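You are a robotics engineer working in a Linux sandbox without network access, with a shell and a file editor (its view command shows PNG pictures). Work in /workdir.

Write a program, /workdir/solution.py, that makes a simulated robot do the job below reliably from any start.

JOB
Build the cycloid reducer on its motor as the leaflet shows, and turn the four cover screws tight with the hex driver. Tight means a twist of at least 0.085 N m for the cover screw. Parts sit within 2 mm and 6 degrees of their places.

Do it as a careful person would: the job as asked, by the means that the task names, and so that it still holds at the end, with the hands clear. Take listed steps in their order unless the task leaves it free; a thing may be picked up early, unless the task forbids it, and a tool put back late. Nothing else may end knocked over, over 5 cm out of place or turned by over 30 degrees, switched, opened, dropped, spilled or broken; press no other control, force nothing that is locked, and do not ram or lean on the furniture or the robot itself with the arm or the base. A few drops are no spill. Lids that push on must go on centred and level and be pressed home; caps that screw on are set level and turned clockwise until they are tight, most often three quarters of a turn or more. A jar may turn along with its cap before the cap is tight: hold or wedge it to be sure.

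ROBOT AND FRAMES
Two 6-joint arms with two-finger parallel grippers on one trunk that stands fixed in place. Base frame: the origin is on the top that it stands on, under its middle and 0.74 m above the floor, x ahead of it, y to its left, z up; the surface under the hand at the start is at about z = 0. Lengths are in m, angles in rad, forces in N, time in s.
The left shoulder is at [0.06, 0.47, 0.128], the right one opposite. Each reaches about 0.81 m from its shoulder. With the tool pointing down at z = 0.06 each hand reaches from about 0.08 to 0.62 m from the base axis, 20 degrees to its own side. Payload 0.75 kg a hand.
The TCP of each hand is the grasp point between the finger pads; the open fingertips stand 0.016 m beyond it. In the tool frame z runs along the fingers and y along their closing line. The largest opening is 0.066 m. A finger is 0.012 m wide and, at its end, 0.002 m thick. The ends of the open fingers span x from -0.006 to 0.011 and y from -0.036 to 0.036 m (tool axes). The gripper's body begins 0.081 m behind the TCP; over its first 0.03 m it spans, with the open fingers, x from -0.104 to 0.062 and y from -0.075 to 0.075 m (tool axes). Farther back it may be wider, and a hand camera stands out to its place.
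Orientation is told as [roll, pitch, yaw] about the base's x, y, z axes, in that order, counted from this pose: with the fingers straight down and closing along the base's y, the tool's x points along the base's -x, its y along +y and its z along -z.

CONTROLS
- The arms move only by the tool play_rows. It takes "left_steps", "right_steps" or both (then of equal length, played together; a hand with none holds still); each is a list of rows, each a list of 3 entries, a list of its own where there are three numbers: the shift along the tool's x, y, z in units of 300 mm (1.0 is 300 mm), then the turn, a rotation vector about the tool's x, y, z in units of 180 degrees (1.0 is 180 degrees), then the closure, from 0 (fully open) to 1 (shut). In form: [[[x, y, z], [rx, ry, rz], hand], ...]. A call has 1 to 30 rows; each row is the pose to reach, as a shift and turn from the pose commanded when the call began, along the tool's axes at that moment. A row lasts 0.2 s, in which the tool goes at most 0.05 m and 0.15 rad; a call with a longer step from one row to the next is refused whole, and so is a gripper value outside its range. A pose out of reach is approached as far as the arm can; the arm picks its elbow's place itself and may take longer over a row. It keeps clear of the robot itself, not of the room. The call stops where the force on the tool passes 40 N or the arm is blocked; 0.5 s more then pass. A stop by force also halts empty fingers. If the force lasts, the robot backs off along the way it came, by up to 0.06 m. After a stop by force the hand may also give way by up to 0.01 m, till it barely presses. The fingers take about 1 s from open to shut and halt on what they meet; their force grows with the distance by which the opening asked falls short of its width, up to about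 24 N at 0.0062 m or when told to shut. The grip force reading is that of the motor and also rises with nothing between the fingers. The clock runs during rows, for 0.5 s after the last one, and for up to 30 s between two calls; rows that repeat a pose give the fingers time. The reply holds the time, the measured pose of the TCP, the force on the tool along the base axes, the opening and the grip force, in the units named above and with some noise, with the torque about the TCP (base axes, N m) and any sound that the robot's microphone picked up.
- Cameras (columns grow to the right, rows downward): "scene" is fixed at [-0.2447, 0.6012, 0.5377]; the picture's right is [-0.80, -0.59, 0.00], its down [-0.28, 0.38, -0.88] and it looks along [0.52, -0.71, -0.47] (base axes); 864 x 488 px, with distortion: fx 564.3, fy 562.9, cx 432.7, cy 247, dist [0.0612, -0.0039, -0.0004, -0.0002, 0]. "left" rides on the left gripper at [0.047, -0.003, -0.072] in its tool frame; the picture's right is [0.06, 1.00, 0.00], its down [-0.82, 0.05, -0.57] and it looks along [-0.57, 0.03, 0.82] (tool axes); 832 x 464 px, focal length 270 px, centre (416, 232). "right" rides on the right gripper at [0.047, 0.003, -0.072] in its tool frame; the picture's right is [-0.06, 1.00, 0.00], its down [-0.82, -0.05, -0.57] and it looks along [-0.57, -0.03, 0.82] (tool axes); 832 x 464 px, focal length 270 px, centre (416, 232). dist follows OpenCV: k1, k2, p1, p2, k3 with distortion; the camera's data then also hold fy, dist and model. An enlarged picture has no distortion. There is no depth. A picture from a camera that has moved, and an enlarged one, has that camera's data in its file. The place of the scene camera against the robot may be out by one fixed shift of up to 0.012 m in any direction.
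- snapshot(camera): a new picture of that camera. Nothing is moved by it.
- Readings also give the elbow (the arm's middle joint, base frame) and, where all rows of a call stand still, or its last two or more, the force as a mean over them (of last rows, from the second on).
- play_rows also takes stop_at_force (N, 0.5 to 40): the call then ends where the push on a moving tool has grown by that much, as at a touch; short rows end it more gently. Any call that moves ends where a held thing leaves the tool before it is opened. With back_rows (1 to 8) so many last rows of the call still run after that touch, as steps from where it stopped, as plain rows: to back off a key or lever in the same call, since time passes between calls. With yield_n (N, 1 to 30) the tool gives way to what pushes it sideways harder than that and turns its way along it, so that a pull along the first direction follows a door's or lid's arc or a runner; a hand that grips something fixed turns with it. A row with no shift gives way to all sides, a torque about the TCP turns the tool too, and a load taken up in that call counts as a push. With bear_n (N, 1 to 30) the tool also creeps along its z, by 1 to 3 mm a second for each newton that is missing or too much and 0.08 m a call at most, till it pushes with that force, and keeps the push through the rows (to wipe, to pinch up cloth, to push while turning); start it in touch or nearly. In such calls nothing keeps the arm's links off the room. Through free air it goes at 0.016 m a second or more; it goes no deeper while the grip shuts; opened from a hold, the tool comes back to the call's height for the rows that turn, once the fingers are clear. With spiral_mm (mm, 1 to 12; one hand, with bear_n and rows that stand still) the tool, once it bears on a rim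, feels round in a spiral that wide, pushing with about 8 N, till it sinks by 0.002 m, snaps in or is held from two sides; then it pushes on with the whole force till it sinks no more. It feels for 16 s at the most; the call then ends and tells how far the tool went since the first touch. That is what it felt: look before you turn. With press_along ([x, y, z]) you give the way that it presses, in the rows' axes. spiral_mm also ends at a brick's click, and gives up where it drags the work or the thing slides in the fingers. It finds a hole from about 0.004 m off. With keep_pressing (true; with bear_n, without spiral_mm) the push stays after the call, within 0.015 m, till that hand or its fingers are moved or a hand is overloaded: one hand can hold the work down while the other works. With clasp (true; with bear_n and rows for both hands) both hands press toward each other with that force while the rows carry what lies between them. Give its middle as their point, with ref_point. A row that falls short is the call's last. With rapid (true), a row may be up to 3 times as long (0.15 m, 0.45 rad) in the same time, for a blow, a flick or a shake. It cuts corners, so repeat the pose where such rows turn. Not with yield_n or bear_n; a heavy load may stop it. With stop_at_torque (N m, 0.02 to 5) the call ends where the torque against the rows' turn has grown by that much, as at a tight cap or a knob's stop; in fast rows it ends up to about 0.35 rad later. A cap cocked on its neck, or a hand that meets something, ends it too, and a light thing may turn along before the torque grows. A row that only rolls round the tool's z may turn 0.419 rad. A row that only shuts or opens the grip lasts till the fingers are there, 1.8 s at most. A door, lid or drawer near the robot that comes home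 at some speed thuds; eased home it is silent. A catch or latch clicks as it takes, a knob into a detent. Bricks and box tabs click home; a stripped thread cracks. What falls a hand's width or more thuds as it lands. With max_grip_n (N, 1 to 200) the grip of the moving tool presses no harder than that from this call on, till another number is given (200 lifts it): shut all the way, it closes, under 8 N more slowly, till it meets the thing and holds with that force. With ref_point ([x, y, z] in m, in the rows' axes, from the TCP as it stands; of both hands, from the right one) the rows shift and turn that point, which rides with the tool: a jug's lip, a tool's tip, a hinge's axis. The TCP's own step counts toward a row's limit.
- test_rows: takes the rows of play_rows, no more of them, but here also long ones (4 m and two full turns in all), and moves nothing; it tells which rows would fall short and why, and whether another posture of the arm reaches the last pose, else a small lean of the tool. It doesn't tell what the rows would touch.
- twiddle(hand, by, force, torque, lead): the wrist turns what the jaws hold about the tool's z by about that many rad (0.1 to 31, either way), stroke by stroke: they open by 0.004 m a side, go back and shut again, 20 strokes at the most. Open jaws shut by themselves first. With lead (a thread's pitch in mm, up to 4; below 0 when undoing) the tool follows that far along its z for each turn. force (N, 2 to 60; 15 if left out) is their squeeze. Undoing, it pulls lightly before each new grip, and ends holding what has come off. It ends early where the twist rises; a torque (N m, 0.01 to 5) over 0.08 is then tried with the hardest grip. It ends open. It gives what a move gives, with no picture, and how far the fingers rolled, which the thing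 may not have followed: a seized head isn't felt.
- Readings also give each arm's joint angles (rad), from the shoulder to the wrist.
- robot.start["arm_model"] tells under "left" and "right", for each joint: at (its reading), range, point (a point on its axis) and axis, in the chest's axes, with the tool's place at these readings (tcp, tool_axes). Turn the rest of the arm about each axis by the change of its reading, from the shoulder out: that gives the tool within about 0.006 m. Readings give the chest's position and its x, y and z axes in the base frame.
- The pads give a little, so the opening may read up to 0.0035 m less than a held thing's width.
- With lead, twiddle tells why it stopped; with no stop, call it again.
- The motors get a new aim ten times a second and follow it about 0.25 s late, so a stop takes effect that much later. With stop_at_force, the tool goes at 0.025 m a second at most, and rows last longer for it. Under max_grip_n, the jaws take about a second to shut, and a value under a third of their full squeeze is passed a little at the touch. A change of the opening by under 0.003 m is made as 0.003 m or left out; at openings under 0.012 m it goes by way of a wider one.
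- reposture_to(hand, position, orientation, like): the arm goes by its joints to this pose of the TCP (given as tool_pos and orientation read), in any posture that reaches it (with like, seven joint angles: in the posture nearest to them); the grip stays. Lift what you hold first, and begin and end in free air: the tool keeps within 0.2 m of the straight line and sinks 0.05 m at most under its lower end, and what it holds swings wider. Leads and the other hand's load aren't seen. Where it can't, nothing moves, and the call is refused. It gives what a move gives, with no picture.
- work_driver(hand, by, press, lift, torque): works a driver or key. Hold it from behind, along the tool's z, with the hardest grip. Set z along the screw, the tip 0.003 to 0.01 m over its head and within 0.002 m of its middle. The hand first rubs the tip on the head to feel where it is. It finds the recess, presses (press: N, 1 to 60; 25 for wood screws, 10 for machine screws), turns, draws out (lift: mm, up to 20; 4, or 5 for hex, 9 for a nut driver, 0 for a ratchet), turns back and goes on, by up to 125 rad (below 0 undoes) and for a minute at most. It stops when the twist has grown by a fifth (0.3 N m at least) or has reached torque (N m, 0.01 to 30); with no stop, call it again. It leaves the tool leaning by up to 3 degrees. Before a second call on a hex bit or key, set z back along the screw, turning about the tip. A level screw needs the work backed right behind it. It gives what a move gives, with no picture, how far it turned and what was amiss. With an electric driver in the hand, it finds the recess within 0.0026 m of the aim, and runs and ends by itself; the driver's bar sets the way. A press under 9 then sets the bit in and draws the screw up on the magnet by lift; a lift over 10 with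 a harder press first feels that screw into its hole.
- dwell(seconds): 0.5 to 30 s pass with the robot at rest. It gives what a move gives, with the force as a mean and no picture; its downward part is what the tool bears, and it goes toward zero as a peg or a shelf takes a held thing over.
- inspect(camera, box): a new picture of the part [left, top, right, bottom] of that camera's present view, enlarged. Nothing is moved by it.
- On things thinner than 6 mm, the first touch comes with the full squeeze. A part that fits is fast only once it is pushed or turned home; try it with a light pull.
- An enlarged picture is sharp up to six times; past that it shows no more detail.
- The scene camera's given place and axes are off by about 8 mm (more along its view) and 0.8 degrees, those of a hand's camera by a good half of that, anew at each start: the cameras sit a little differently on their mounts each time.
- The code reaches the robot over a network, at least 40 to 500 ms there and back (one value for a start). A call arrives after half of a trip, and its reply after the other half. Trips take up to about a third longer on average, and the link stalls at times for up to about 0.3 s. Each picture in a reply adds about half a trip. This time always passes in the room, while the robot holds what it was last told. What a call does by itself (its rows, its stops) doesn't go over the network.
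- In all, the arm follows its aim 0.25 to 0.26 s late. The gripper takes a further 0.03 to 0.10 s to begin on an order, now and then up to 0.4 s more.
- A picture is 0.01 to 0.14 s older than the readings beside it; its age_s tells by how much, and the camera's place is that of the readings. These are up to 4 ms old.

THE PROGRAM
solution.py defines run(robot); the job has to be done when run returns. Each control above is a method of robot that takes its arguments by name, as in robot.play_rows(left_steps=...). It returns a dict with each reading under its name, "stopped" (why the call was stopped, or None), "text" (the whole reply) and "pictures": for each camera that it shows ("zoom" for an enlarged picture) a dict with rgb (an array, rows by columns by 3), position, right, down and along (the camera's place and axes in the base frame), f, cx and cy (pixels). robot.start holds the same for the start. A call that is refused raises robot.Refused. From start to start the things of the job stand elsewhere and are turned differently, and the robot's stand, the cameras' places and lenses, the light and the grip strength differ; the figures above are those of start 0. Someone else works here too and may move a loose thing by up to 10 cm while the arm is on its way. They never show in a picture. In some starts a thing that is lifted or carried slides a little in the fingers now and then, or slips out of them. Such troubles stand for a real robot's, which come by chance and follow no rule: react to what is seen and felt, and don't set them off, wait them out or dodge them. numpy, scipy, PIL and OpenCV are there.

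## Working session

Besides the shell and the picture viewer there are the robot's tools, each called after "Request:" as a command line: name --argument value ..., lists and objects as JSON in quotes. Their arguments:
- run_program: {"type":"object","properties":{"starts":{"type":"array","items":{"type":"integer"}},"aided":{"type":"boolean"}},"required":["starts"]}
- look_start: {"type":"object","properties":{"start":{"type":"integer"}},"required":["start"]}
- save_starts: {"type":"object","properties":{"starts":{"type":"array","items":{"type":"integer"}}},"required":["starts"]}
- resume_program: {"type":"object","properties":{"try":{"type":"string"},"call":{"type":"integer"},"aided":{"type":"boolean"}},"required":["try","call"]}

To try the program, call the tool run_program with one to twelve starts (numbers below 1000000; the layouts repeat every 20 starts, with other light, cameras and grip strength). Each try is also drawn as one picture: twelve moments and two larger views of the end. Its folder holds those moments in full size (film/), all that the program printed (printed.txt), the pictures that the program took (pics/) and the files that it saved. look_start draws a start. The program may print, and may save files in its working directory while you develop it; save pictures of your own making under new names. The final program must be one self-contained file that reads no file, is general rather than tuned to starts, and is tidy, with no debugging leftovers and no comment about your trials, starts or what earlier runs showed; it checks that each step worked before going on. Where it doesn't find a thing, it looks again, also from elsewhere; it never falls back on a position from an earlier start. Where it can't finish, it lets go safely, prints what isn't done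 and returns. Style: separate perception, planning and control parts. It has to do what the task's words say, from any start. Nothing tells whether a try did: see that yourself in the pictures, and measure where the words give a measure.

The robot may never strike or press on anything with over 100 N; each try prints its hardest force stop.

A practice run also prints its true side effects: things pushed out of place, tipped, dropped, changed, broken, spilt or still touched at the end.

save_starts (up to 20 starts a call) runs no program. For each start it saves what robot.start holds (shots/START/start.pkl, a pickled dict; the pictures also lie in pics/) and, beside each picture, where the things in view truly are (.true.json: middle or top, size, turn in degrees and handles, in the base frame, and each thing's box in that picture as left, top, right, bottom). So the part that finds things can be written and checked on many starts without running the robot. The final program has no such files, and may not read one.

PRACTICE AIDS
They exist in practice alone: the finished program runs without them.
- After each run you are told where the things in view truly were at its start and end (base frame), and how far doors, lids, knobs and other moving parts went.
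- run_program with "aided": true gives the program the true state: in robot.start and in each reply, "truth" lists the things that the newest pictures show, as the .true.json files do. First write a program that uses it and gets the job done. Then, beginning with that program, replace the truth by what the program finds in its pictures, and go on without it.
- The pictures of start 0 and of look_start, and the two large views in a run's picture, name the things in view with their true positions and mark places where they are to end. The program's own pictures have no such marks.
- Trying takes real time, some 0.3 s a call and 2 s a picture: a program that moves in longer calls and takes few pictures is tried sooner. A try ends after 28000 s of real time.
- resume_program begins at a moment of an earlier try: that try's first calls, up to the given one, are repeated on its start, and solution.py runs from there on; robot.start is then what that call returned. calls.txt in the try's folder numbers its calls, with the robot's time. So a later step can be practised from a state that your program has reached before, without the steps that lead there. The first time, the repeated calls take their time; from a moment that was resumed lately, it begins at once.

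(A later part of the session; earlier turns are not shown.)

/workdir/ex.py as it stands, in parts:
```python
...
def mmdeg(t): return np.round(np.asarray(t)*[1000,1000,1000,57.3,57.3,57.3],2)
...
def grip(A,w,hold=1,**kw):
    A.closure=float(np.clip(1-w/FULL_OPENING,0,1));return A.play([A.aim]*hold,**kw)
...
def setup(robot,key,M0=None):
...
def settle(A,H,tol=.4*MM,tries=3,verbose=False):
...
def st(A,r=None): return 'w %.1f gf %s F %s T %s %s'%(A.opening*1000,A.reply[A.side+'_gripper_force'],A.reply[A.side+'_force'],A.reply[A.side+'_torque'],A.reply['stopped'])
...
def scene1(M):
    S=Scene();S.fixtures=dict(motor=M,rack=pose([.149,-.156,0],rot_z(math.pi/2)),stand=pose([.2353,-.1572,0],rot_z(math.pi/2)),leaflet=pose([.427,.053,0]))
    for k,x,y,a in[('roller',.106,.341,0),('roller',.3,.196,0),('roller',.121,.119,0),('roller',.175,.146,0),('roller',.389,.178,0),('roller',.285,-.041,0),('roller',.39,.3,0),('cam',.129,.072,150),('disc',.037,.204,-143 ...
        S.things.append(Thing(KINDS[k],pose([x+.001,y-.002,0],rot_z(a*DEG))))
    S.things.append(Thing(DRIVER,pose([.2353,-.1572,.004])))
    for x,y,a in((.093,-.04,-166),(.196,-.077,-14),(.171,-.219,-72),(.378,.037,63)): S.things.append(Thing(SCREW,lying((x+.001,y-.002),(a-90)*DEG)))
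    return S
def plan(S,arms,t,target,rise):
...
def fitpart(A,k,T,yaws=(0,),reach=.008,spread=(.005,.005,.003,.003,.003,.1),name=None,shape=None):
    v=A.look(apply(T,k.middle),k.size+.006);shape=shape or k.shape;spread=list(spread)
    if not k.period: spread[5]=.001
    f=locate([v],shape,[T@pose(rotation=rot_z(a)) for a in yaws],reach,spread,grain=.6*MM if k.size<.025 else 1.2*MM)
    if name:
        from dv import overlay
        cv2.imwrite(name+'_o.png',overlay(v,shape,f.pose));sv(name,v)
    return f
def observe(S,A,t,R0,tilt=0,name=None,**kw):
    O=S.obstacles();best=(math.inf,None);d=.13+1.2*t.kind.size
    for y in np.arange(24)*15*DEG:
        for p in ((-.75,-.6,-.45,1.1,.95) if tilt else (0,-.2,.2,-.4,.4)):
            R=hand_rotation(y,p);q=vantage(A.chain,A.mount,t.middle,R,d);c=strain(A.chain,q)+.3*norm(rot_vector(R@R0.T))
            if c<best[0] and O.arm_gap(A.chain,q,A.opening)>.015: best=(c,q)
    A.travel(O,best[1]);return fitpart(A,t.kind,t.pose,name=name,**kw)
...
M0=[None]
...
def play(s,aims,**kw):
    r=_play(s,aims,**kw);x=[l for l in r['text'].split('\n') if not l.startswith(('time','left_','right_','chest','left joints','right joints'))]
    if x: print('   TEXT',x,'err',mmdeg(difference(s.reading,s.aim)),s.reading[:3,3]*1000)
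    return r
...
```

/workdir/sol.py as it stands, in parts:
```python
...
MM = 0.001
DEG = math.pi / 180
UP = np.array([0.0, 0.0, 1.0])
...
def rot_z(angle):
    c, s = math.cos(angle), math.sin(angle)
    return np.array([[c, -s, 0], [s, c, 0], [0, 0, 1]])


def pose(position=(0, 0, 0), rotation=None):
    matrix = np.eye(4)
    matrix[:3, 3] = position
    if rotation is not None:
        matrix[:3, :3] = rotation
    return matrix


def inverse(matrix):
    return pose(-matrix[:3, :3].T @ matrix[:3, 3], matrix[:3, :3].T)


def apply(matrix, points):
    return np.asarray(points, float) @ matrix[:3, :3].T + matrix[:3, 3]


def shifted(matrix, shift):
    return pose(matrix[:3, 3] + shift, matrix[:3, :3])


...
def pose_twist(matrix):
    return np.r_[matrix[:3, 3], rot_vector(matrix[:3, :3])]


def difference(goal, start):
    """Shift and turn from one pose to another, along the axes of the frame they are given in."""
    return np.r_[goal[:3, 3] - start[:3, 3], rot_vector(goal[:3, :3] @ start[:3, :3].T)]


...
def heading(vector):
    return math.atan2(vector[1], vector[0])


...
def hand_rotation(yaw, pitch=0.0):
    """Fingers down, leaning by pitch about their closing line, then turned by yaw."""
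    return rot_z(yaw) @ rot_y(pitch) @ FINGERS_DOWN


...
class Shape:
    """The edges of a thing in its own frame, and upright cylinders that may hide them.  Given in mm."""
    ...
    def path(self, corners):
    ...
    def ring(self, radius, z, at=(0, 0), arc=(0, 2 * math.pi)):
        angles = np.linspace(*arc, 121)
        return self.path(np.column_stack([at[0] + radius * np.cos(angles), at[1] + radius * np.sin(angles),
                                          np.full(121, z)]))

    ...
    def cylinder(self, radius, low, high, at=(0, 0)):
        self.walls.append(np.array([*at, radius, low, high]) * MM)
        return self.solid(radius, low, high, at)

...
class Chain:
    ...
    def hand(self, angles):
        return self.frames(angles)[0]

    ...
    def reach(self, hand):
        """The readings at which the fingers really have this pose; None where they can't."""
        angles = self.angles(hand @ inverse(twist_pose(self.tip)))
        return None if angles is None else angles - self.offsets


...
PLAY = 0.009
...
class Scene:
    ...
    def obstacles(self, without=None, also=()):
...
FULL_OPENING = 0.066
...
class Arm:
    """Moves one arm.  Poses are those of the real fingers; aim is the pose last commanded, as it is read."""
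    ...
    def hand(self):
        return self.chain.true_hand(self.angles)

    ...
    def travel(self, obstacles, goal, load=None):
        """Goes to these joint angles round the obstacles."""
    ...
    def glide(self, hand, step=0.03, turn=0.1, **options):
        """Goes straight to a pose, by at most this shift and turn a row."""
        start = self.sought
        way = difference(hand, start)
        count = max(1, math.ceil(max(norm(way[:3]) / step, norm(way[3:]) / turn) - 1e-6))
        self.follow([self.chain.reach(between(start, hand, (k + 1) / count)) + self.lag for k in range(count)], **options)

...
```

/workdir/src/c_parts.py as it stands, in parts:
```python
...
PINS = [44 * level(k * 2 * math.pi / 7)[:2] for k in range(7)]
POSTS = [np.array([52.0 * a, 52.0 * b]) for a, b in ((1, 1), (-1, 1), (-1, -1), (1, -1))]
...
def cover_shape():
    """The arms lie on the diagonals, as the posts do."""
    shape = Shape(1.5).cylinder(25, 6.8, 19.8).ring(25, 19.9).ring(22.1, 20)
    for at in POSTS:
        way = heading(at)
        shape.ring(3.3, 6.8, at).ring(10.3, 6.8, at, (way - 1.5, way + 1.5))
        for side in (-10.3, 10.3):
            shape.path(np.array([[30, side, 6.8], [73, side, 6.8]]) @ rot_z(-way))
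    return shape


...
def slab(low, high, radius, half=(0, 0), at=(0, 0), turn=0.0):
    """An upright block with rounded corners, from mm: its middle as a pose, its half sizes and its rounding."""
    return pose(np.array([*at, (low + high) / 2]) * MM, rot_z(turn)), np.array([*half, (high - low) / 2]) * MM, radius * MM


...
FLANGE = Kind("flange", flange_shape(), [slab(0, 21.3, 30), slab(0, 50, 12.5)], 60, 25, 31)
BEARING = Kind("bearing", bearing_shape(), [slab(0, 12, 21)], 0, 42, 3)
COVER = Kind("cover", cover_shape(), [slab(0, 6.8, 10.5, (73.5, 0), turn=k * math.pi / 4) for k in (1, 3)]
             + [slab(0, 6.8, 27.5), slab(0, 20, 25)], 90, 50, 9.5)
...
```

```bash
cd /workdir && cat src/d_chain.py src/d_chain2.py src/e1_plan.py src/e2_scene.py
```

```text
# ======================================================================================
# Planning: the arm's chain of joints
# ======================================================================================


class Chain:
    """Base, shoulder, elbow, forearm roll, wrist pitch and spin, signed as they are read."""

    UPPER, FORE, HAND, BEND = 0.30585, 0.30, 0.1997, 0.196
    LOW = np.array([-3.054, -1.815, 0.035, -3.054, -1.833, -3.054])
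    HIGH = np.array([3.054, 1.222, 3.107, 3.054, 2.199, 3.054])

    def __init__(self, side):
        self.outward = 1 if side == "left" else -1
        self.shoulder = np.array([0.06, 0.47 * self.outward, 0.128])
        self.signs = np.array([-self.outward, 1, 1, -self.outward, 1, -self.outward])
        self.offsets, self.tip = np.zeros(6), np.zeros(6)

    def frames(self, angles):
        """The hand's pose, and a point on each joint's axis with the direction of that axis."""
        q = np.asarray(angles) * self.signs
        base = rot_z(q[0])
        fore = base @ rot_y(q[1] + q[2])
        rolled = fore @ rot_z(q[3])
        hand = rolled @ rot_y(q[4]) @ rot_z(q[5])
        elbow = self.shoulder + self.UPPER * (base @ rot_y(q[1] + self.BEND))[:, 2]
        wrist = elbow + self.FORE * fore[:, 2]
        points = np.array([self.shoulder, self.shoulder, elbow, wrist, wrist, wrist])
        axes = np.array([UP, base[:, 1], base[:, 1], fore[:, 2], rolled[:, 1], hand[:, 2]]) * self.signs[:, None]
        return pose(wrist + self.HAND * hand[:, 2], hand), points, axes

    def hand(self, angles):
        return self.frames(angles)[0]

    def jacobian(self, angles):
        hand, points, axes = self.frames(angles)
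        return np.vstack([np.cross(axes, hand[:3, 3] - points).T, axes.T])

    def angles(self, hand):
        """The joint angles for a pose of the hand, elbow up; None beyond the arm's length."""
        wrist = hand[:3, 3] - self.HAND * hand[:3, 2] - self.shoulder
        bend = (wrist @ wrist - self.UPPER ** 2 - self.FORE ** 2) / (2 * self.UPPER * self.FORE)
        if abs(bend) >= 1:
            return None
        bend, base = math.acos(bend), heading(wrist)
        lean = math.atan2(math.hypot(*wrist[:2]), wrist[2])
        lean -= math.atan2(self.FORE * math.sin(bend), self.UPPER + self.FORE * math.cos(bend))
        rest = (rot_z(base) @ rot_y(lean + bend)).T @ hand[:3, :3]
        return self.signs * [base, lean - self.BEND, bend + self.BEND, math.atan2(rest[1, 2], rest[0, 2]),
                             math.acos(min(1.0, rest[2, 2])), math.atan2(rest[2, 1], -rest[2, 0])]

    def true_hand(self, angles):
        """Where the fingers really are at these readings."""
        return self.hand(angles + self.offsets) @ twist_pose(self.tip)

    def reach(self, hand):
        """The readings at which the fingers really have this pose; None where they can't."""
        angles = self.angles(hand @ inverse(twist_pose(self.tip)))
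        return None if angles is None else angles - self.offsets


class Calibration:
    """Finds both arms' joint offsets, and the motor's place, from the views that they had of it."""

    ARM_SPREAD = np.r_[1.5, 1.5, 2.0, 3.0, 3.0, 4.0] * DEG, np.r_[[0.7 * MM] * 3, [0.25 * DEG] * 3]
    VIEW_SPREAD = np.r_[[0.25 * MM] * 3, [0.1 * DEG] * 3]

    def __init__(self, chains):
        self.chains, self.sightings, self.motor = chains, [], None

    def add(self, chain, angles, fit):
        """Takes in a fit of the motor that was made with the arm at these angles."""
        if self.motor is None:
            self.motor = pose([*fit.pose[:2, 3], PLATE_HEIGHT], rot_z(heading(fit.pose[:3, 0])))
        spread = np.linalg.inv(fit.information + np.eye(6)) + np.diag(self.VIEW_SPREAD ** 2)
        self.sightings.append((chain, angles, inverse(chain.true_hand(angles)) @ fit.pose, np.linalg.inv(spread)))
        for width in (1e4, 100, 30, 12):
            self.refine(width)

    def refine(self, width):
        stiffness = np.r_[np.tile(np.concatenate(self.ARM_SPREAD) ** -2.0, 2), 1, 1, 1]
        values = np.concatenate([np.r_[chain.offsets, chain.tip] for chain in self.chains] + [np.zeros(3)])
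        matrix, pull = np.diag(stiffness), stiffness * values
        turn = self.motor[:3, :3]
        for chain, angles, in_hand, information in self.sightings:
            hand, points, axes = chain.frames(angles + chain.offsets)
            seen = chain.true_hand(angles) @ in_hand
            miss = pose_twist(inverse(self.motor) @ seen)
            points, axes = np.vstack([points, [hand[:3, 3]] * 3]), np.vstack([axes, hand[:3, :3].T])
            turns = np.hstack([np.cross(axes, seen[:3, 3] - points) @ turn, axes @ turn])
            shifts = np.hstack([hand[:3, :3].T @ turn, np.zeros((3, 3))])
            rows, first = np.zeros((27, 6)), 12 * self.chains.index(chain)
            rows[first:first + 12] = np.vstack([turns[:6], shifts, turns[6:]])
            rows[24:] = -np.eye(6)[[0, 1, 5]]
            weighted = rows @ information / (1 + miss @ information @ miss / width)
            matrix += weighted @ rows.T
            pull += weighted @ miss
        values -= np.linalg.solve(matrix, pull)
        for index, chain in enumerate(self.chains):
            chain.offsets, chain.tip = values[12 * index:12 * index + 12].reshape(2, 6)
        self.motor = self.motor @ pose([*values[24:26], 0], rot_z(values[26]))


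# ======================================================================================
# Planning: keeping clear of things
# ======================================================================================


@functools.lru_cache(64)
def hand_spheres(opening):
    """Spheres (x, y, z, radius; hand frame) that fill the gripper at this opening."""
    spheres = []
    for z in (17, 13, 8, 2, -5, -13, -22, -32, -43, -55, -68):
        back, front, inner, outer = (np.interp(-z, (-17, 8, 50, 81), edge) for edge in (
            (-1.5, -10.5, -25, -25), (8.6, 13.4, 22, 25), (0, 2.5, 5, 5), (1.8, 12.9, 32, 30)))
        spheres += [(x, side * (opening / 2 / MM + y), z, 0 if z > -10 else 3)
                    for x in np.linspace(back, front, 3) for y in (inner, outer) for side in (-1, 1)]
    spheres += [(x, y, -98, 22) for x in (-4, 24) for y in (-60, -30, 0, 30, 60)]
    spheres += [(47, 0, -92, 17), (-80, 0, -125, 35), (-42, 0, -112, 22), (0, 0, -140, 38), (0, 0, -200, 45)]
    return np.array(spheres) * MM


class Obstacles:
    """The bench top and a set of slabs."""

    def __init__(self, slabs):
        self.middles = np.array([middle for middle, _, _ in slabs])
        self.halves = np.array([half for _, half, _ in slabs])
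        self.radii = np.array([radius for _, _, radius in slabs])

    def distances(self, points, chosen=slice(None)):
        """From each chosen slab (rows) to each point (columns)."""
        middles = self.middles[chosen]
        beyond = np.abs((points - middles[:, None, :3, 3]) @ middles[:, :3, :3]) - self.halves[chosen, None]
        x, y, up = np.moveaxis(beyond, 2, 0)
        out = np.hypot(np.maximum(x, 0), np.maximum(y, 0)) + np.minimum(np.maximum(x, y), 0) - self.radii[chosen, None]
        return np.hypot(np.maximum(out, 0), np.maximum(up, 0)) + np.minimum(np.maximum(out, up), 0)

    def gaps(self, points, radii=0.0, bench=True):
        """How much room each of these spheres has, counted up to 0.05 m."""
        middle = points.mean(0)
        near = self.distances(middle[None])[:, 0] < (np.linalg.norm(points - middle, axis=1) + radii).max() + 0.05
        room = self.distances(points, near).min(0, initial=1.0)
        return np.minimum((np.minimum(room, points[:, 2]) if bench else room) - radii, 0.05)

    def hand_gaps(self, hand, opening):
        spheres = hand_spheres(round(opening, 3))
        return self.gaps(apply(hand, spheres[:, :3]), spheres[:, 3])

    def arm_gap(self, chain, angles, opening, load=None):
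        """The least room of the arm, its hand and the points (hand frame) of what that holds."""
        hand, joints, _ = chain.frames(angles + chain.offsets)
        forearm = joints[2] + np.linspace(0, 0.85, 6)[:, None] * (joints[3] - joints[2])
        gap = min(self.hand_gaps(hand, opening).min(), self.gaps(forearm, 0.04).min())
        return gap if load is None else min(gap, self.gaps(apply(hand, load)).min())


def strain(chain, angles):
    """0 for an easy posture, growing toward the joints' ends and the singular postures; inf beyond."""
    if angles is None:
        return math.inf
    room = np.r_[angles - chain.LOW, chain.HIGH - angles, angles[2] - chain.BEND - 0.1, angles[4] - 0.15]
    return math.inf if room.min() < 0.08 else float(np.sum(np.maximum(1 - room / 0.5, 0) ** 2))


def row_steps(chain, start, goal, shift=0.04, turn=0.12):
    """The joint angles on the straight way from start to goal, at most this shift and turn apart."""
    hands = [chain.hand(start + share * (goal - start)) for share in np.linspace(0, 1, 7)]
    steps = [difference(a, b) for a, b in zip(hands, hands[1:])]
    count = max(1, math.ceil(6 * max(max(norm(step[:3]) / shift, norm(step[3:]) / turn) for step in steps)))
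    return [start + (k + 1) / count * (goal - start) for k in range(count)]


def raised(chain, angles, lift):
    """The posture with the hand lifted, and drawn in toward the shoulder as far as that takes."""
    hand = shifted(chain.hand(angles), lift * UP)
    inward = unit((chain.shoulder - hand[:3, 3]) * (1, 1, 0))
    for pull in np.arange(0, 0.2, 0.01):
        higher = chain.angles(shifted(hand, pull * inward))
        if strain(chain, higher) < math.inf and np.abs(higher - angles).max() < 1.5:
            return higher
    return angles


def plan_route(obstacles, chain, start, goal, opening, load=None):
    """Corners (joint angles) of a clear way from start to goal, or None."""
    ends = [(chain.hand(end)[:3, 3], obstacles.arm_gap(chain, end, opening, load)) for end in (start, goal)]

    @functools.cache
    def shortfall(a, b):
        worst = 0.0
        for angles in row_steps(chain, np.array(a), np.array(b), 0.012, 0.07):
            place = chain.hand(angles)[:3, 3]
            wanted = min([0.022] + [0.8 * gap - 0.001 + 0.25 * norm(place - end) for end, gap in ends])
            worst = max(worst, wanted - obstacles.arm_gap(chain, angles, opening, load))
            if worst > 0.015:
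                break
        return worst

    def length(corners):
        return sum(norm((np.array(b) - a) * (3, 3, 2, 0.7, 1, 0.5)) for a, b in zip(corners, corners[1:]))

    lifts = (0, 0.03, 0.07, 0.12, 0.18)
    firsts, lasts = ({tuple(raised(chain, end, lift) if lift else end) for lift in lifts} for end in (start, goal))
    middles = [[]] + [[tuple(np.r_[base, -0.35, 1.6, 0, 1.6, (start[5] + goal[5]) / 2])]
                      for base in (start[0], goal[0], (start[0] + goal[0]) / 2, 0.5)]
    routes = sorted(([tuple(start), first, *middle, last, tuple(goal)]
                     for first in firsts for last in lasts for middle in middles), key=length)
    for allowed in (0.0, 0.007, 0.014):
        for corners in routes:
            legs = [(a, b) for a, b in zip(corners, corners[1:]) if a != b]
            if all(shortfall(a, b) <= allowed for a, b in legs):
                return [np.array(b) for _, b in legs]
    return None


# ======================================================================================
# Planning: views and grasps
# ======================================================================================

PAD = np.array([3.0, 0, 14.0]) * MM
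PLAY = 0.009


def vantage(chain, mount, point, rotation, distance, off_axis=14 * DEG):
    """The joint angles at which the camera sees the point from this distance, clear of the fingers."""
    sight = mount[:3, 3] + distance * np.array([-math.sin(off_axis), 0, math.cos(off_axis)])
    return chain.reach(pose(point - rotation @ sight, rotation))


def grasp_pose(kind, yaw, pitch):
    """The hand in the frame of a standing part."""
    rotation = hand_rotation(yaw, pitch)
    height = kind.floor + 3 * MM * math.cos(pitch) + 5 * MM * abs(math.sin(pitch))
    return pose(height * UP - rotation @ PAD, rotation)


def approach_cost(obstacles, chain, hand, opening, rise):
    """How awkward it is to come straight down to this pose from rise above it; inf where it can't be done."""
    postures = [chain.reach(shifted(hand, lift * UP)) for lift in (rise, rise / 2, 0)]
    cost = max(strain(chain, angles) for angles in postures)
    if cost == math.inf or np.abs(postures[0] - postures[-1]).max() > 0.8:
        return math.inf
    depth = -hand_spheres(round(opening, 3))[:, 2]
    wanted = np.interp(depth, (-0.017, 0.0, 0.08), (0.001, 0.003, 0.007))
    spare = min((obstacles.hand_gaps(shifted(hand, lift * UP), opening) / wanted).min() for lift in (0, 0.012, rise))
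    if spare < 0.3 or obstacles.arm_gap(chain, postures[0], opening) < 0.001:
        return math.inf
    return cost + 1.5 * max(0.0, 1.5 - spare) ** 2 + 0.1 * abs(postures[-1][3])


# ======================================================================================
# Planning: what stands where
# ======================================================================================

MOTOR_SLABS = ([slab(-60, -49, 2, (84, 64)), slab(-49, 0, 8, (55, 55)), slab(0, 16, 5), slab(0, 27, 3)]
               + [slab(0, 21, 3, at=at) for at in PINS] + [slab(0, 29, 9, at=at) for at in POSTS])
RACK_SLABS = [slab(0, 15, 0, (80, 11.5)), slab(0, 6, 0, (93, 11.5))]
STAND_SLABS = [slab(0, 45, 0, (18, 18)), slab(0, 6, 0, (31, 18))]
LEAFLET_SLABS = [(pose([0.094, 0, 0.121], rot_y(28.5 * DEG)), np.array([0.025, 0.214, 0.154]), 0.0),
                 slab(0, 120, 0, (60, 214), (135, 0))]
ROBOT_SLABS = ([slab(0, 44, 50), slab(0, 102, 36), (pose([-0.093, 0, 0.4], rot_y(-0.3)), np.array([0, 0, 0.33]), 0.02)]
               + [slab(0, high, radius, at=(60, y)) for high, radius in ((24, 110), (104, 86), (155, 54)) for y in (-470, 470)])


def placed(slabs, placement):
    return [(placement @ middle, half, radius) for middle, half, radius in slabs]


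class Thing:
    def __init__(self, kind, placement):
        self.kind, self.pose, self.seated = kind, placement, False

    @property
    def middle(self):
        return apply(self.pose, self.kind.middle)


class Scene:
    """The fixtures, by name, and the loose and the fitted parts."""

    SLABS = {"motor": MOTOR_SLABS, "rack": RACK_SLABS, "stand": STAND_SLABS, "leaflet": LEAFLET_SLABS}

    def __init__(self):
        self.fixtures, self.things = {}, []

    def obstacles(self, without=None, also=()):
        slabs = ROBOT_SLABS + list(also)
        for name, placement in self.fixtures.items():
            slabs += placed(self.SLABS[name], placement)
        for thing in self.things:
            if thing is not without:
                slabs += placed(thing.kind.slabs, thing.pose)
        return Obstacles(slabs)
```

```bash
cd /workdir && cat src/f_arm.py ex.py solution.py; cat build.py; cat dv.py
```

```text
# ======================================================================================
# Control: one arm with its hand and camera
# ======================================================================================

FULL_OPENING = 0.066


class Trouble(Exception):
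    """A step did not go as planned."""


class Arm:
    """Moves one arm.  Poses are those of the real fingers; aim is the pose last commanded, as it is read."""

    ROW = 0.045, 0.135
    SAG = np.array([0, -17, -8, 0, -1, 1]) * 1e-3
    SLACK = np.array([25, 50, 35, 30, 30, 30]) * 1e-3
    FRICTION = np.array([1.5, 13, 5, 3, 2, 2.5]) * 1e-3

    def __init__(self, robot, side):
        self.robot, self.side, self.chain = robot, side, Chain(side)
        self.closure = 0.0
        self.note(robot.start)
        self.aim, self.lag, self.sure = self.reading, self.SAG, False
        self.lens = View(robot.start["pictures"][side])
        self.mount = inverse(self.reading) @ self.lens.camera

    def note(self, reply):
        self.reply = reply
        turn = Rotation.from_euler("xyz", reply[self.side + "_orientation"]).as_matrix() @ FINGERS_DOWN
        self.reading = pose(reply[self.side + "_tool_pos"], turn)
        self.opening = reply[self.side + "_grip_width"]
        angles = self.chain.angles(self.reading)
        self.angles = np.delete(reply[self.side + "_joint angles"], 2) if angles is None else angles
        return reply

    @property
    def hand(self):
        return self.chain.true_hand(self.angles)

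    def play(self, aims, **options):
        twists = [pose_twist(inverse(self.aim) @ aim) for aim in aims]
        rows = [[(t[:3] / 0.3).tolist(), (t[3:] / math.pi).tolist(), self.closure] for t in twists]
        reply = self.note(self.robot.play_rows(**{self.side + "_steps": rows}, **options))
        self.aim = aims[-1]
        if reply["stopped"] or "out of reach" in reply["text"] or "bear_n" in options:
            self.aim, self.sure = self.chain.hand(self.angles + self.lag), False
        return reply

    def jump(self, angles):
        """Goes by the joints, through free air, which also makes the commanded pose known."""
        aim = self.chain.hand(angles)
        turn = Rotation.from_matrix(aim[:3, :3] @ FINGERS_DOWN).as_euler("xyz")
        self.note(self.robot.reposture_to(hand=self.side, position=aim[:3, 3].tolist(), orientation=turn.tolist(),
                                          like=np.insert(angles, 2, 0).tolist()))
        self.aim, self.sure = aim, True

    def follow(self, postures, **options):
        """Commands these joint angles row by row, in as few calls as will do."""
        while postures:
            aims = []
            for angles in postures[:30]:
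                aims.append(self.chain.hand(angles))
                if norm(difference(aims[-1], self.aim)[3:]) > 2.6:
                    break
            self.play(aims, **options)
            postures = postures[len(aims):]

    def travel(self, obstacles, goal, load=None):
        """Goes to these joint angles round the obstacles."""
        if not self.sure:
            self.jump(self.angles + self.SAG)
        corners = plan_route(obstacles, self.chain, self.angles, goal, self.opening, load)
        if corners is None:
            raise Trouble("no clear way for the %s arm" % self.side)
        postures = [self.chain.angles(self.aim)]
        for corner in corners:
            postures += row_steps(self.chain, postures[-1], corner + self.SAG) + [corner + self.SAG]
        self.follow(postures[1:])
        self.lag = self.SAG

    def settle(self, hand):
        """Eases into a pose from above, so that every joint has taken up its slack for the way down."""
        goal = self.chain.reach(hand)
        rates = np.linalg.solve(self.chain.jacobian(goal), [0, 0, -1, 0, 0, 0])
        signs = np.where(np.abs(rates) > 0.3, np.sign(rates), 1)
        self.lag = self.SAG + signs * self.FRICTION
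        postures = row_steps(self.chain, self.chain.angles(self.aim), goal + self.lag - signs * self.SLACK)
        self.follow(postures + [goal + self.lag - signs * self.SLACK * share for share in (1, 1, 1, 0.6, 0.3, 0.12, 0.04, 0)])

    @property
    def sought(self):
        """The pose that the present command is meant to give."""
        return self.chain.true_hand(self.chain.angles(self.aim) - self.lag)

    def glide(self, hand, step=0.03, turn=0.1, **options):
        """Goes straight to a pose, by at most this shift and turn a row."""
        start = self.sought
        way = difference(hand, start)
        count = max(1, math.ceil(max(norm(way[:3]) / step, norm(way[3:]) / turn) - 1e-6))
        self.follow([self.chain.reach(between(start, hand, (k + 1) / count)) + self.lag for k in range(count)], **options)

    def grip(self, opening, **options):
        self.closure = float(np.clip(1 - opening / FULL_OPENING, 0, 1))
        self.play([self.aim], **options)

    def picture(self, box):
        view = View(self.robot.inspect(camera=self.side, box=[float(edge) for edge in box])["pictures"]["zoom"])
        view.camera = self.hand @ self.mount
        block_fingers(view, self.hand, self.opening)
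        return view

    def look(self, point, radius):
        """An enlarged picture of what lies within radius of this point."""
        local = apply(inverse(self.hand @ self.mount), point)
        size = np.array([self.lens.width, self.lens.height])
        half = size / 2 / np.clip(size[1] / 2 * local[2] ** 2 / norm(local) / radius / self.lens.f, 1, 6)
        middle = np.clip(self.lens.pixels(local), half, size - half)
        return self.picture([*(middle - half), *(middle + half)])

    def find_mount(self):
        """Finds the camera's seat on the hand from where it sees the open fingertips."""
        view = self.picture([187, 20, 645, 275.4])
        view.blocked[:] = 0
        way = unit(self.hand[:3, 3] - view.camera[:3, 3])
        guesses = [shifted(self.hand, depth * MM * way) for depth in (0, -4, 4, -8, 8, -12, 12)]
        fit = locate([view], finger_shape(self.opening), guesses, 0.02, [0.006] * 3 + [0.009] * 3, 0.7 * MM, 4)
        if fit.share > 0.8:
            self.mount = inverse(fit.pose) @ view.camera
        return fit.share > 0.8


"""dev experiment helpers on top of production Arm"""
import sys,os,pickle,time
from sol import *
from s3 import NAMES
np.set_printoptions(linewidth=200,suppress=True,precision=2)
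def mmdeg(t): return np.round(np.asarray(t)*[1000,1000,1000,57.3,57.3,57.3],2)
def ok(A,H,m=0.06):
    q=A.chain.reach(H)
    return q is not None and (q>A.chain.LOW+m).all() and (q<A.chain.HIGH-m).all() and q[4]>0.25 and q[2]>0.4
def vant(point,R,dist,ang=14*DEG):
    return pose(np.array(point)-R@(np.array([.047,0,-.072])+dist*np.array([-math.sin(ang),0,math.cos(ang)])),R)
def go(A,H): A.jump(A.chain.reach(H)+A.SAG)
def line(A,H,step=.045,hold=0,sag=None,**kw):
    T=A.chain.hand(A.chain.reach(H)+(A.SAG if sag is None else sag));d=difference(T,A.aim);n=max(1,math.ceil(max(norm(d[:3])/step,norm(d[3:])/.135)))
    return A.play([between(A.aim,T,(k+1)/n) for k in range(n)]+[T]*hold,**kw)
def grip(A,w,hold=1,**kw):
    A.closure=float(np.clip(1-w/FULL_OPENING,0,1));return A.play([A.aim]*hold,**kw)
def dwell(A,t): return A.note(A.robot.dwell(seconds=t))
def park(A): go(A,pose([.3,.44*A.chain.outward,.32],hand_rotation(0)))
def sv(name,v):
    cv2.imwrite(name+'.png',v.rgb[...,::-1]);v._blurred={};pickle.dump(v,open(name+'.pkl','wb'))
def truth(r): 
    o={}
    for t in r['truth']: o.setdefault(NAMES[t['name']],[]).append(t)
    return o
def setup(robot,key,M0=None):
    L,R=Arm(robot,'left'),Arm(robot,'right');f='/workdir/v/cal%s.pkl'%key
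    if os.path.exists(f):
        d,M=pickle.load(open(f,'rb'))
        for A,x in zip((L,R),d): A.chain.offsets,A.chain.tip,A.mount=x
        return L,R,M
    park(L);park(R);cal=Calibration([L.chain,R.chain]);M=pose([*M0,PLATE_HEIGHT],rot_z(-math.pi/2))
    for A in(L,R):
        print(A.find_mount());az=heading(M[:3,3]-A.chain.shoulder);k=0
        for yaw,pitch,dist in((0,-.2,.22),(.9,-.1,.2),(-.9,-.1,.2),(0,-.6,.19),(1.6,0,.19),(-1.6,0,.19),(0,.2,.18),(.7,-.5,.2),(-.7,-.5,.2),(0,0,.17),(.5,.3,.2),(-.5,.3,.2)):
            H=vant(M[:3,3],hand_rotation(az+yaw,pitch),dist)
            if not ok(A,H) or H[0,3]>.4: continue
            go(A,H);dwell(A,.5);v=A.look(M[:3,3],.075)
            fit=locate([v],motor_shape(),[M@pose(rotation=rot_z(a)) for a in (0,-.05,.05,-.1,.1)],0.03 if k<3 else 0.008,[.01,.01,.01,.06,.06,.1],grain=1.5*MM)
            print(A.side,'%.2f'%fit.share,mmdeg(pose_twist(inverse(M)@fit.pose)));k+=1
            if fit.share>.55: cal.add(A.chain,A.angles,fit);M=cal.motor
        park(A)
    pickle.dump(([(A.chain.offsets,A.chain.tip,A.mount) for A in(L,R)],M),open(f,'wb'))
    return L,R,M
def settle(A,H,tol=.4*MM,tries=3,verbose=False):
    q=A.chain.reach(H);rates=np.linalg.solve(A.chain.jacobian(q),[0,0,-1,0,0,0]);sg=np.where(np.abs(rates)>.3,np.sign(rates),1)
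    lag=A.SAG+sg*A.FRICTION
    for k in range(tries):
        A.play([A.chain.hand(q+lag-sg*A.SLACK*x) for x in(.5,1,1,1,.6,.3,.12,.04,0)])
        e=difference(H,A.hand)
        if verbose: print('  settle',mmdeg(e))
        if norm(e[:2])<tol and norm(e[3:])<.4*DEG or k==tries-1: break
        lag=lag+(q-A.angles)
    A.lag=lag+(q-A.angles)*0;return lag
def down(A,H,n,hold=0,**kw):
    """straight line in n rows with the present lag"""
    H0=A.chain.true_hand(A.chain.angles(A.aim)-A.lag)
    return A.play([A.chain.hand(A.chain.reach(between(H0,H,min(1,(k+1)/n)))+A.lag) for k in range(n+hold)],**kw)
def find(A,shape,T,rad,h,yaws=(0,),reach=.008,free=False,name=None):
    v=A.look(T[:3,3]+[0,0,h],rad)
    f=locate([v],shape,[T@pose(rotation=rot_z(a)) for a in yaws],reach,[.005,.005,.003,.1 if free else .003,.1 if free else .003,.1 if len(yaws)>1 else .001],grain=.6*MM if rad<.025 else 1.2*MM)
    if name:
        from dv import overlay
        sv(name,v);cv2.imwrite(name+'_o.png',overlay(v,shape,f.pose))
    return f
def st(A,r=None): return 'w %.1f gf %s F %s T %s %s'%(A.opening*1000,A.reply[A.side+'_gripper_force'],A.reply[A.side+'_force'],A.reply[A.side+'_torque'],A.reply['stopped'])
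KINDS={k.name:k for k in(ROLLER,CAM,DISC,FLANGE,BEARING,COVER,SCREW,DRIVER)}
def lying(xy,yaw):
    R=rot_z(yaw)@rot_y(81*DEG);return pose(np.array([*xy,.0042])-R@[0,0,.011],R)
def scene1(M):
    S=Scene();S.fixtures=dict(motor=M,rack=pose([.149,-.156,0],rot_z(math.pi/2)),stand=pose([.2353,-.1572,0],rot_z(math.pi/2)),leaflet=pose([.427,.053,0]))
    for k,x,y,a in[('roller',.106,.341,0),('roller',.3,.196,0),('roller',.121,.119,0),('roller',.175,.146,0),('roller',.389,.178,0),('roller',.285,-.041,0),('roller',.39,.3,0),('cam',.129,.072,150),('disc',.037,.204,-143),('flange',.221,.356,86),('bearing',.353,-.18,0),('cover',.37,-.313,-113)]:
        S.things.append(Thing(KINDS[k],pose([x+.001,y-.002,0],rot_z(a*DEG))))
    S.things.append(Thing(DRIVER,pose([.2353,-.1572,.004])))
    for x,y,a in((.093,-.04,-166),(.196,-.077,-14),(.171,-.219,-72),(.378,.037,63)): S.things.append(Thing(SCREW,lying((x+.001,y-.002),(a-90)*DEG)))
    return S
def plan(S,arms,t,target,rise):
    O=S.obstacles(t);own=Obstacles(placed(t.kind.slabs[:-1] or [slab(-9,-8,1)],np.eye(4)));best=(math.inf,);k=t.kind;w=k.width+PLAY;ys=np.arange(24)*15*DEG;per=max(1,round(k.period/(15*DEG)))
    for A in arms:
        for p in np.array([0,-12,12,-24,24,-36,36])*DEG:
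            if .8*abs(p)>best[0]: continue
            G=[grasp_pose(k,y,p) for y in ys]
            a=np.array([approach_cost(O,A.chain,t.pose@g,w,.04) for g in G])
            if a.min()==math.inf: continue
            b=np.array([approach_cost(O,A.chain,target@g,w,rise) for g in G])
            for i in range(24):
                for j in range(i%per,24,per):
                    dq=0 if a[i]+b[j]==math.inf else .05*norm(A.chain.reach(t.pose@G[i])-A.chain.reach(target@G[j]))
                    c=a[i]+b[j]+.8*abs(p)+dq
                    if c<best[0]: best=(c,A,G[i],ys[j]-ys[i],p)
    return best
def fitpart(A,k,T,yaws=(0,),reach=.008,spread=(.005,.005,.003,.003,.003,.1),name=None,shape=None):
    v=A.look(apply(T,k.middle),k.size+.006);shape=shape or k.shape;spread=list(spread)
    if not k.period: spread[5]=.001
    f=locate([v],shape,[T@pose(rotation=rot_z(a)) for a in yaws],reach,spread,grain=.6*MM if k.size<.025 else 1.2*MM)
    if name:
        from dv import overlay
        cv2.imwrite(name+'_o.png',overlay(v,shape,f.pose));sv(name,v)
    return f
def observe(S,A,t,R0,tilt=0,name=None,**kw):
    O=S.obstacles();best=(math.inf,None);d=.13+1.2*t.kind.size
    for y in np.arange(24)*15*DEG:
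        for p in ((-.75,-.6,-.45,1.1,.95) if tilt else (0,-.2,.2,-.4,.4)):
            R=hand_rotation(y,p);q=vantage(A.chain,A.mount,t.middle,R,d);c=strain(A.chain,q)+.3*norm(rot_vector(R@R0.T))
            if c<best[0] and O.arm_gap(A.chain,q,A.opening)>.015: best=(c,q)
    A.travel(O,best[1]);return fitpart(A,t.kind,t.pose,name=name,**kw)
def transfer(S,arms,t,target,entry,name,rise=None):
    k=t.kind;rise=rise or entry+.03
    c,A,G,turn,p=plan(S,arms,t,target,rise);print(name,A.side,'cost %.2f pitch %.0f'%(c,p/DEG))
    for B in arms:
        if B is not A and abs(B.hand[1,3])<.4: B.travel(S.obstacles(),B.chain.reach(pose([.3,.44*B.chain.outward,.32],hand_rotation(0))))
    A.grip(FULL_OPENING)
    f=observe(S,A,t,(t.pose@G)[:3,:3],k is FLANGE,name=name+'_a',yaws=np.arange(-2,3)*.1 if k.period else(0,));print('  seen %.2f'%f.share,mmdeg(difference(f.pose,t.pose)));t.pose=f.pose
    H=t.pose@G;A.travel(S.obstacles(),A.chain.reach(shifted(H,.04*UP)))
    f=fitpart(A,k,t.pose,name=name+'_b',reach=.003,spread=(.003,.003,.002,.003,.003,.003 if k is FLANGE else .05),shape=flange_shape(False) if k is FLANGE else None);print('  near %.2f'%f.share,mmdeg(difference(f.pose,t.pose)));t.pose=f.pose
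    H=t.pose@G;A.grip(k.width+PLAY);A.settle(shifted(H,(k.height-k.floor+.004)*UP));A.glide(H,.004);print('  at',mmdeg(difference(A.hand,H)))
    A.grip(0);print('  shut',mmdeg(difference(A.hand,H)),st(A));held=inverse(A.hand)@t.pose
    A.glide(shifted(H,.04*UP));target=target@pose(rotation=rot_z(turn))
    def check(n):
        f=fitpart(A,k,A.hand@held,name=n,reach=.003,spread=(.003,.003,.003,.05,.05,.002 if k is FLANGE else .05),shape=flange_shape(False) if k is FLANGE else None);h=inverse(A.hand)@f.pose;print('  held %.2f'%f.share,mmdeg(pose_twist(inverse(held)@h)));return h
    held=check(name+'_c');A.travel(S.obstacles(t),A.chain.reach(shifted(target,rise*UP)@inverse(held)),apply(held,k.points));held=check(None)
    at=lambda z:shifted(target,z*UP)@inverse(held)
    A.settle(at(entry+.004));z=entry+.004;print('  over',mmdeg(difference(A.hand,at(z))))
    while z>-.005:
        z-=.005;A.glide(at(z),.0025);e=difference(A.hand,at(0));print('   z %.0f'%(z*1000),mmdeg(e),A.reply[A.side+'_force'])
        if e[2]-z>.008: break
    held=check(name+'_d');A.glide(shifted(A.sought,(e[2]-z)*UP));A.grip(k.width+PLAY);A.glide(shifted(A.sought,.04*UP));t.pose=target
    f=fitpart(A,k,target,name=name+'_e',reach=.002,spread=(.001,.001,.005,.02,.02,.05),shape=flange_shape(False) if k is FLANGE else None);print('  end %.2f'%f.share,mmdeg(pose_twist(inverse(M0[0])@f.pose)),mmdeg(difference(f.pose,target)))
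    return f.pose
M0=[None]
_play=Arm.play
def play(s,aims,**kw):
    r=_play(s,aims,**kw);x=[l for l in r['text'].split('\n') if not l.startswith(('time','left_','right_','chest','left joints','right joints'))]
    if x: print('   TEXT',x,'err',mmdeg(difference(s.reading,s.aim)),s.reading[:3,3]*1000)
    return r
Arm.play=play
import sys
sys.path.insert(0,'/workdir')
from ex import *
def run(robot):
    L,R,M=setup(robot,1,(.27,.07));park(R);park(L);S=scene1(M);M0[0]=M;T=S.things
    for i,k in enumerate((0,1,2,3,4,5,6)): transfer(S,(L,R),T[i],M@pose([*PINS[k]*MM,0]),.021,'roller%d'%i)
    cam=transfer(S,(L,R),T[7],M@pose([.003,0,0]),.027,'cam')
    transfer(S,(L,R),T[8],M@pose([.003,0,0],rot_z(30*DEG)),.021,'disc')
    transfer(S,(L,R),T[9],M@pose([0,0,.0005],rot_z(30*DEG)),.021,'flange')
    transfer(S,(L,R),T[10],M@pose([0,0,.022]),.029,'bearing')
    transfer(S,(L,R),T[11],M@pose([0,0,.026]),.025,'cover')
    park(R);park(L)
import glob,sys
src=''.join(open(f).read() for f in sorted(glob.glob('/workdir/src/*.py')))
open('/workdir/sol.py','w').write(src.rstrip()+'\n')
"""dev helpers on top of sol"""
import pickle,glob,json,sys,time
from sol import *
from montage import montage
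np.set_printoptions(linewidth=200,suppress=True,precision=4)
def overlay(view,shape,T,im=None,col=(255,0,255),r=14):
    im=view.rgb[...,::-1].copy() if im is None else im
    _,px,_=visible_edges(view,shape,T)
    for u in px: cv2.circle(im,tuple(np.round((u-0.5)*16).astype(int).tolist()),r,col,-1,cv2.LINE_AA,4)
    return im
def darkmask(v,th=50):
    g=cv2.GaussianBlur(v.rgb.max(2),(0,0),1.5)<th
    g=cv2.morphologyEx(g.astype(np.uint8),cv2.MORPH_OPEN,np.ones((int(v.f/20),)*2,np.uint8))
    v.blocked=cv2.dilate(g,np.ones((7,7),np.uint8)); return v
def mmdeg(t): return np.round(np.asarray(t)*[1000,1000,1000,57.3,57.3,57.3],2)
def loadpic(f):
    j=json.load(open(f[:-4]+'.json')); p={k:(np.array(v) if isinstance(v,list) else v) for k,v in j.items()}; p['rgb']=cv2.imread(f)[...,::-1].copy(); return p
```

```bash
cd /workdir && ls runs/019_start1 runs/014_start1 | head -150 | tr '\n' ' '; tail -5 runs/019_start1/calls.txt | cut -c1-250; sed -n 250,262p runs/019_start1/calls.txt | cut -c1-200
```

```text
runs/014_start1: calls.txt cam0.pkl cam0.png cam1.pkl cam1.png cam2.pkl cam2.png cam3.pkl cam3.png film film.png leaf0.pkl leaf0.png pics pole0.pkl pole0.png pole1.pkl pole1.png pole2.pkl pole2.png printed.txt screw0.pkl screw0.png screw1.pkl screw1.png screw2.pkl screw2.png screw3.pkl screw3.png solution.py stand0.pkl stand0.png stand1.pkl stand1.png stand2.pkl stand2.png stand3.pkl stand3.png stand4.pkl stand4.png  runs/019_start1: bearing_a.pkl bearing_a.png bearing_a_o.png bearing_b.pkl bearing_b.png bearing_b_o.png bearing_c.pkl bearing_c.png bearing_c_o.png bearing_d.pkl bearing_d.png bearing_d_o.png bearing_e.pkl bearing_e.png bearing_e_o.png calls.txt cam_a.pkl cam_a.png cam_a_o.png cam_b.pkl cam_b.png cam_b_o.png cam_c.pkl cam_c.png cam_c_o.png cam_d.pkl cam_d.png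 cam_d_o.png cam_e.pkl cam_e.png cam_e_o.png cover_a.pkl cover_a.png cover_a_o.png cover_b.pkl cover_b.png cover_b_o.png cover_c.pkl cover_c.png cover_c_o.png cover_d.pkl cover_d.png cover_d_o.png cover_e.pkl cover_e.png cover_e_o.png disc_a.pkl disc_a.png disc_a_o.png disc_b.pkl disc_b.png disc_b_o.png disc_c.pkl disc_c.png disc_c_o.png disc_d.pkl disc_d.png disc_d_o.png disc_e.pkl disc_e.png disc_e_o.png film film.png flange_a.pkl flange_a.png flange_a_o.png flange_b.pkl flange_b.png flange_b_o.png flange_c.pkl flange_c.png flange_c_o.png flange_d.pkl flange_d.png flange_d_o.png flange_e.pkl flange_e.png flange_e_o.png pics printed.txt roller0_a.pkl roller0_a.png roller0_a_o.png roller0_b.pkl roller0_b.png roller0_b_o.png roller0_c.pkl roller0_c.png roller0_c_o.png roller0_d.pkl roller0_d.png roller0_d_o.png roller0_e.pkl roller0_e.png roller0_e_o.png roller1_a.pkl roller1_a.png roller1_a_o.png roller1_b.pkl roller1_b.png roller1_b_o.png roller1_c.pkl roller1_c.png roller1_c_o.png roller1_d.pkl roller1_d.png roller1_d_o.png 299 349.9 s play_rows
300 351.0 s play_rows
301 351.0 s inspect
302 353.1 s reposture_to
303 353.9 s reposture_to
250 293.4 s play_rows
251 294.4 s play_rows
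252 294.5 s inspect
253 295.4 s play_rows
254 296.3 s play_rows
255 297.3 s play_rows
256 297.3 s inspect
257 301.0 s play_rows
258 301.8 s play_rows
259 304.6 s play_rows
260 304.6 s inspect
261 305.7 s play_rows
262 305.8 s inspect
```

View /workdir/start0/pics/000_scene.png

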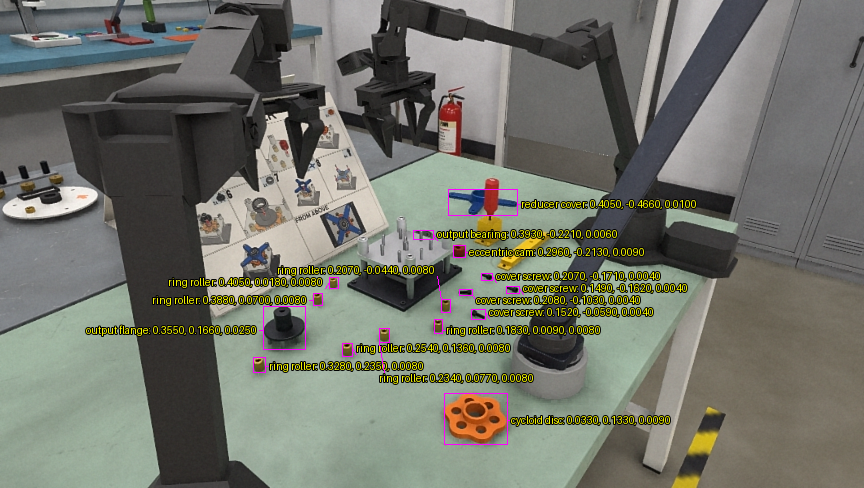

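```bash
cd /workdir && python3 - <<'E'
import re
s=open('src/c_parts.py').read()
s=s.replace('''    shape = Shape(1.5).cylinder(25, 6.8, 19.8).ring(25, 19.9).ring(22.1, 20)
    for at in POSTS:
        way = heading(at)
        shape.ring(3.3, 6.8, at).ring(10.3, 6.8, at, (way - 1.5, way + 1.5))
        for side in (-10.3, 10.3):
            shape.path(np.array([[30, side, 6.8], [73, side, 6.8]]) @ rot_z(-way))
''','''    shape = Shape(1.5).cylinder(25, 6.7, 19.8).ring(25, 19.9).ring(22.15, 20)
    for at in POSTS:
        way = heading(at)
        shape.ring(3.4, 6.7, at).ring(10.3, 6.7, at, (way - 1.5, way + 1.5))
        for side in (-1, 1):
            shape.path(np.array([[30, side * 12.25, 6.7], [73, side * 10.3, 6.7]]) @ rot_z(-way))
''')
s=s.replace("slab(0, 6.8, 10.5, (73.5, 0), turn","slab(0, 6.8, 11.5, (72.5, 0), turn")
open('src/c_parts.py','w').write(s)
s=open('ex.py').read()
s=s.replace("    L,R=Arm(robot,'left'),Arm(robot,'right');f=","    if 'left' not in robot.start.get('pictures',{}) or 'right' not in robot.start['pictures']:\n        a,b=robot.snapshot(camera='left'),robot.snapshot(camera='right');b['pictures'].update(a['pictures']);robot.start=b\n    L,R=Arm(robot,'left'),Arm(robot,'right');f=")
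s+='''
def seat1(S,M,n):
    T=S.things
    P=[M@pose([*PINS[k]*MM,0]) for k in range(7)]+[M@pose([.003,0,0]),M@pose([.003,0,0],rot_z(30*DEG)),M@pose([0,0,.0005],rot_z(30*DEG)),M@pose([0,0,.022]),M@pose([0,0,.026])]
    for t,p in zip(T[:n],P): t.pose=p
def pick(S,arms,t,target,rise,name):
    k=t.kind
    c,A,G,turn,p=plan(S,arms,t,target,rise);print(name,A.side,'cost %.2f pitch %.0f'%(c,p/DEG))
    for B in arms:
        if B is not A and abs(B.hand[1,3])<.4: B.travel(S.obstacles(),B.chain.reach(pose([.3,.44*B.chain.outward,.32],hand_rotation(0))))
    A.grip(FULL_OPENING)
    f=observe(S,A,t,(t.pose@G)[:3,:3],k is FLANGE,name=name+'_a',yaws=np.arange(-2,3)*.1 if k.period else(0,));print('  seen %.2f'%f.share,mmdeg(difference(f.pose,t.pose)));t.pose=f.pose
    H=t.pose@G;A.travel(S.obstacles(),A.chain.reach(shifted(H,.04*UP)))
    f=fitpart(A,k,t.pose,name=name+'_b',reach=.003,spread=(.003,.003,.002,.003,.003,.05));print('  near %.2f'%f.share,mmdeg(difference(f.pose,t.pose)));t.pose=f.pose
    H=t.pose@G;A.grip(k.width+PLAY);A.settle(shifted(H,(k.height-k.floor+.004)*UP));A.glide(H,.004);print('  at',mmdeg(difference(A.hand,H)))
    A.grip(0);print('  shut',mmdeg(difference(A.hand,H)),st(A));held=inverse(A.hand)@t.pose
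    A.glide(shifted(H,.04*UP));target=target@pose(rotation=rot_z(turn))
    held=check(A,k,held,name+'_c');A.travel(S.obstacles(t),A.chain.reach(shifted(target,rise*UP)@inverse(held)),apply(held,k.points));held=check(A,k,held,None)
    return A,held,target
def check(A,k,held,n):
    f=fitpart(A,k,A.hand@held,name=n,reach=.003,spread=(.003,.003,.003,.05,.05,.05));h=inverse(A.hand)@f.pose;print('  held %.2f'%f.share,mmdeg(pose_twist(inverse(held)@h)));return h
'''
open('ex.py','w').write(s)
E
python3 build.py
cat > solution.py <<'E'
import sys
sys.path.insert(0,'/workdir')
from ex import *
def run(robot):
    L,R,M=setup(robot,1,(.27,.07));S=scene1(M);M0[0]=M;T=S.things;seat1(S,M,10)
    L.closure=1-L.opening/FULL_OPENING
    t=T[10];k=t.kind
    A,held,target=pick(S,(L,R),t,M@pose([0,0,.022]),.059,'bearing')
    at=lambda z:shifted(target,z*UP)@inverse(held)
    err=lambda:mmdeg(difference(A.hand@held,target))
    A.settle(at(.034));print('over',err())
    A.lag=A.lag+(A.chain.reach(at(.034))-A.angles);A.settle(at(.034));print('over',err())
    A.glide(at(.028),.0025);print('down',err(),st(A))
    for n in (6,12,18):
        r=A.play([A.aim]*10,bear_n=n,press_along=(A.hand[:3,:3].T@-UP).tolist());print(n,err(),st(A),r['time'])
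        held=check(A,k,held,'b%d'%n)
E
```

```text
(no output)
```

Request:
resume_program --try "019_start1" --call 256

```text
start 1: the program crashed; ended at 298 s after 2 calls; force stops 0; side effects: none; picture: runs/020_start1/film.png
truly, at the start (base frame, m): ring roller middle [0.106, 0.341, 0.008], turned -65.0 degrees; ring roller middle [0.3, 0.196, 0.008], turned 143.0 degrees; ring roller middle [0.121, 0.119, 0.008], turned 72.0 degrees; ring roller middle [0.175, 0.146, 0.008], turned -127.0 degrees; ring roller middle [0.389, 0.178, 0.008], turned 81.0 degrees; ring roller middle [0.285, -0.041, 0.008], turned -165.0 degrees; ring roller middle [0.39, 0.3, 0.008], turned 36.0 degrees; eccentric cam middle [0.129, 0.072, 0.009], turned 150.0 degrees; cycloid disc middle [0.037, 0.204, 0.009], turned -173.0 degrees; output flange middle [0.221, 0.356, 0.025], turned 56.0 degrees; output bearing middle [0.353, -0.18, 0.006], turned 85.0 degrees; reducer cover middle [0.37, -0.313, 0.01], turned -113.0 degrees; cover screw middle [0.093, -0.04, 0.004], turned -166.0 degrees; cover screw middle [0.196, -0.077, 0.004], turned -14.0 degrees; cover screw middle [0.171, -0.219, 0.004], turned -72.0 degrees; cover screw middle [0.378, 0.037, 0.004], turned 63.0 degrees
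truly, at the end (base frame, m): ring roller middle [0.27, 0.026, 0.068], turned -15.0 degrees; ring roller middle [0.305, 0.042, 0.068], turned 129.0 degrees; ring roller middle [0.313, 0.08, 0.068], turned 97.0 degrees; ring roller middle [0.289, 0.109, 0.068], turned -112.0 degrees; ring roller middle [0.251, 0.109, 0.068], turned 63.0 degrees; ring roller middle [0.227, 0.079, 0.068], turned -166.0 degrees; ring roller middle [0.236, 0.042, 0.068], turned -9.0 degrees; cycloid disc middle [0.27, 0.067, 0.069], turned -150.0 degrees; output flange middle [0.27, 0.07, 0.086], turned 31.0 degrees; output bearing middle [0.353, -0.18, 0.006], turned 85.0 degrees; reducer cover middle [0.37, -0.313, 0.01], turned -113.0 degrees; cover screw middle [0.093, -0.04, 0.004], turned -166.0 degrees; cover screw middle [0.196, -0.077, 0.004], turned -14.0 degrees; cover screw middle [0.171, -0.219, 0.004], turned -72.0 degrees; cover screw middle [0.378, 0.037, 0.004], turned 63.0 degrees; stubby hex driver middle [0.235, -0.155, 0.067], turned -90.0 degrees
Traceback (most recent call last):
  File "solution.py", line 5, in run
    L,R,M=setup(robot,1,(.27,.07));S=scene1(M);M0[0]=M;T=S.things;seat1(S,M,10)
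          ~~~~~^^^^^^^^^^^^^^^^^^^
  File "/workdir/ex.py", line 29, in setup
    L,R=Arm(robot,'left'),Arm(robot,'right');f='/workdir/v/cal%s.pkl'%key
        ~~~^^^^^^^^^^^^^^
  File "/workdir/sol.py", line 944, in __init__
    self.note(robot.start)
    ~~~~~~~~~^^^^^^^^^^^^^
  File "/workdir/sol.py", line 951, in note
    turn = Rotation.from_euler("xyz", reply[self.side + "_orientation"]).as_matrix() @ FINGERS_DOWN
                                      ~~~~~^^^^^^^^^^^^^^^^^^^^^^^^^^^^
KeyError: 'left_orientation'
```

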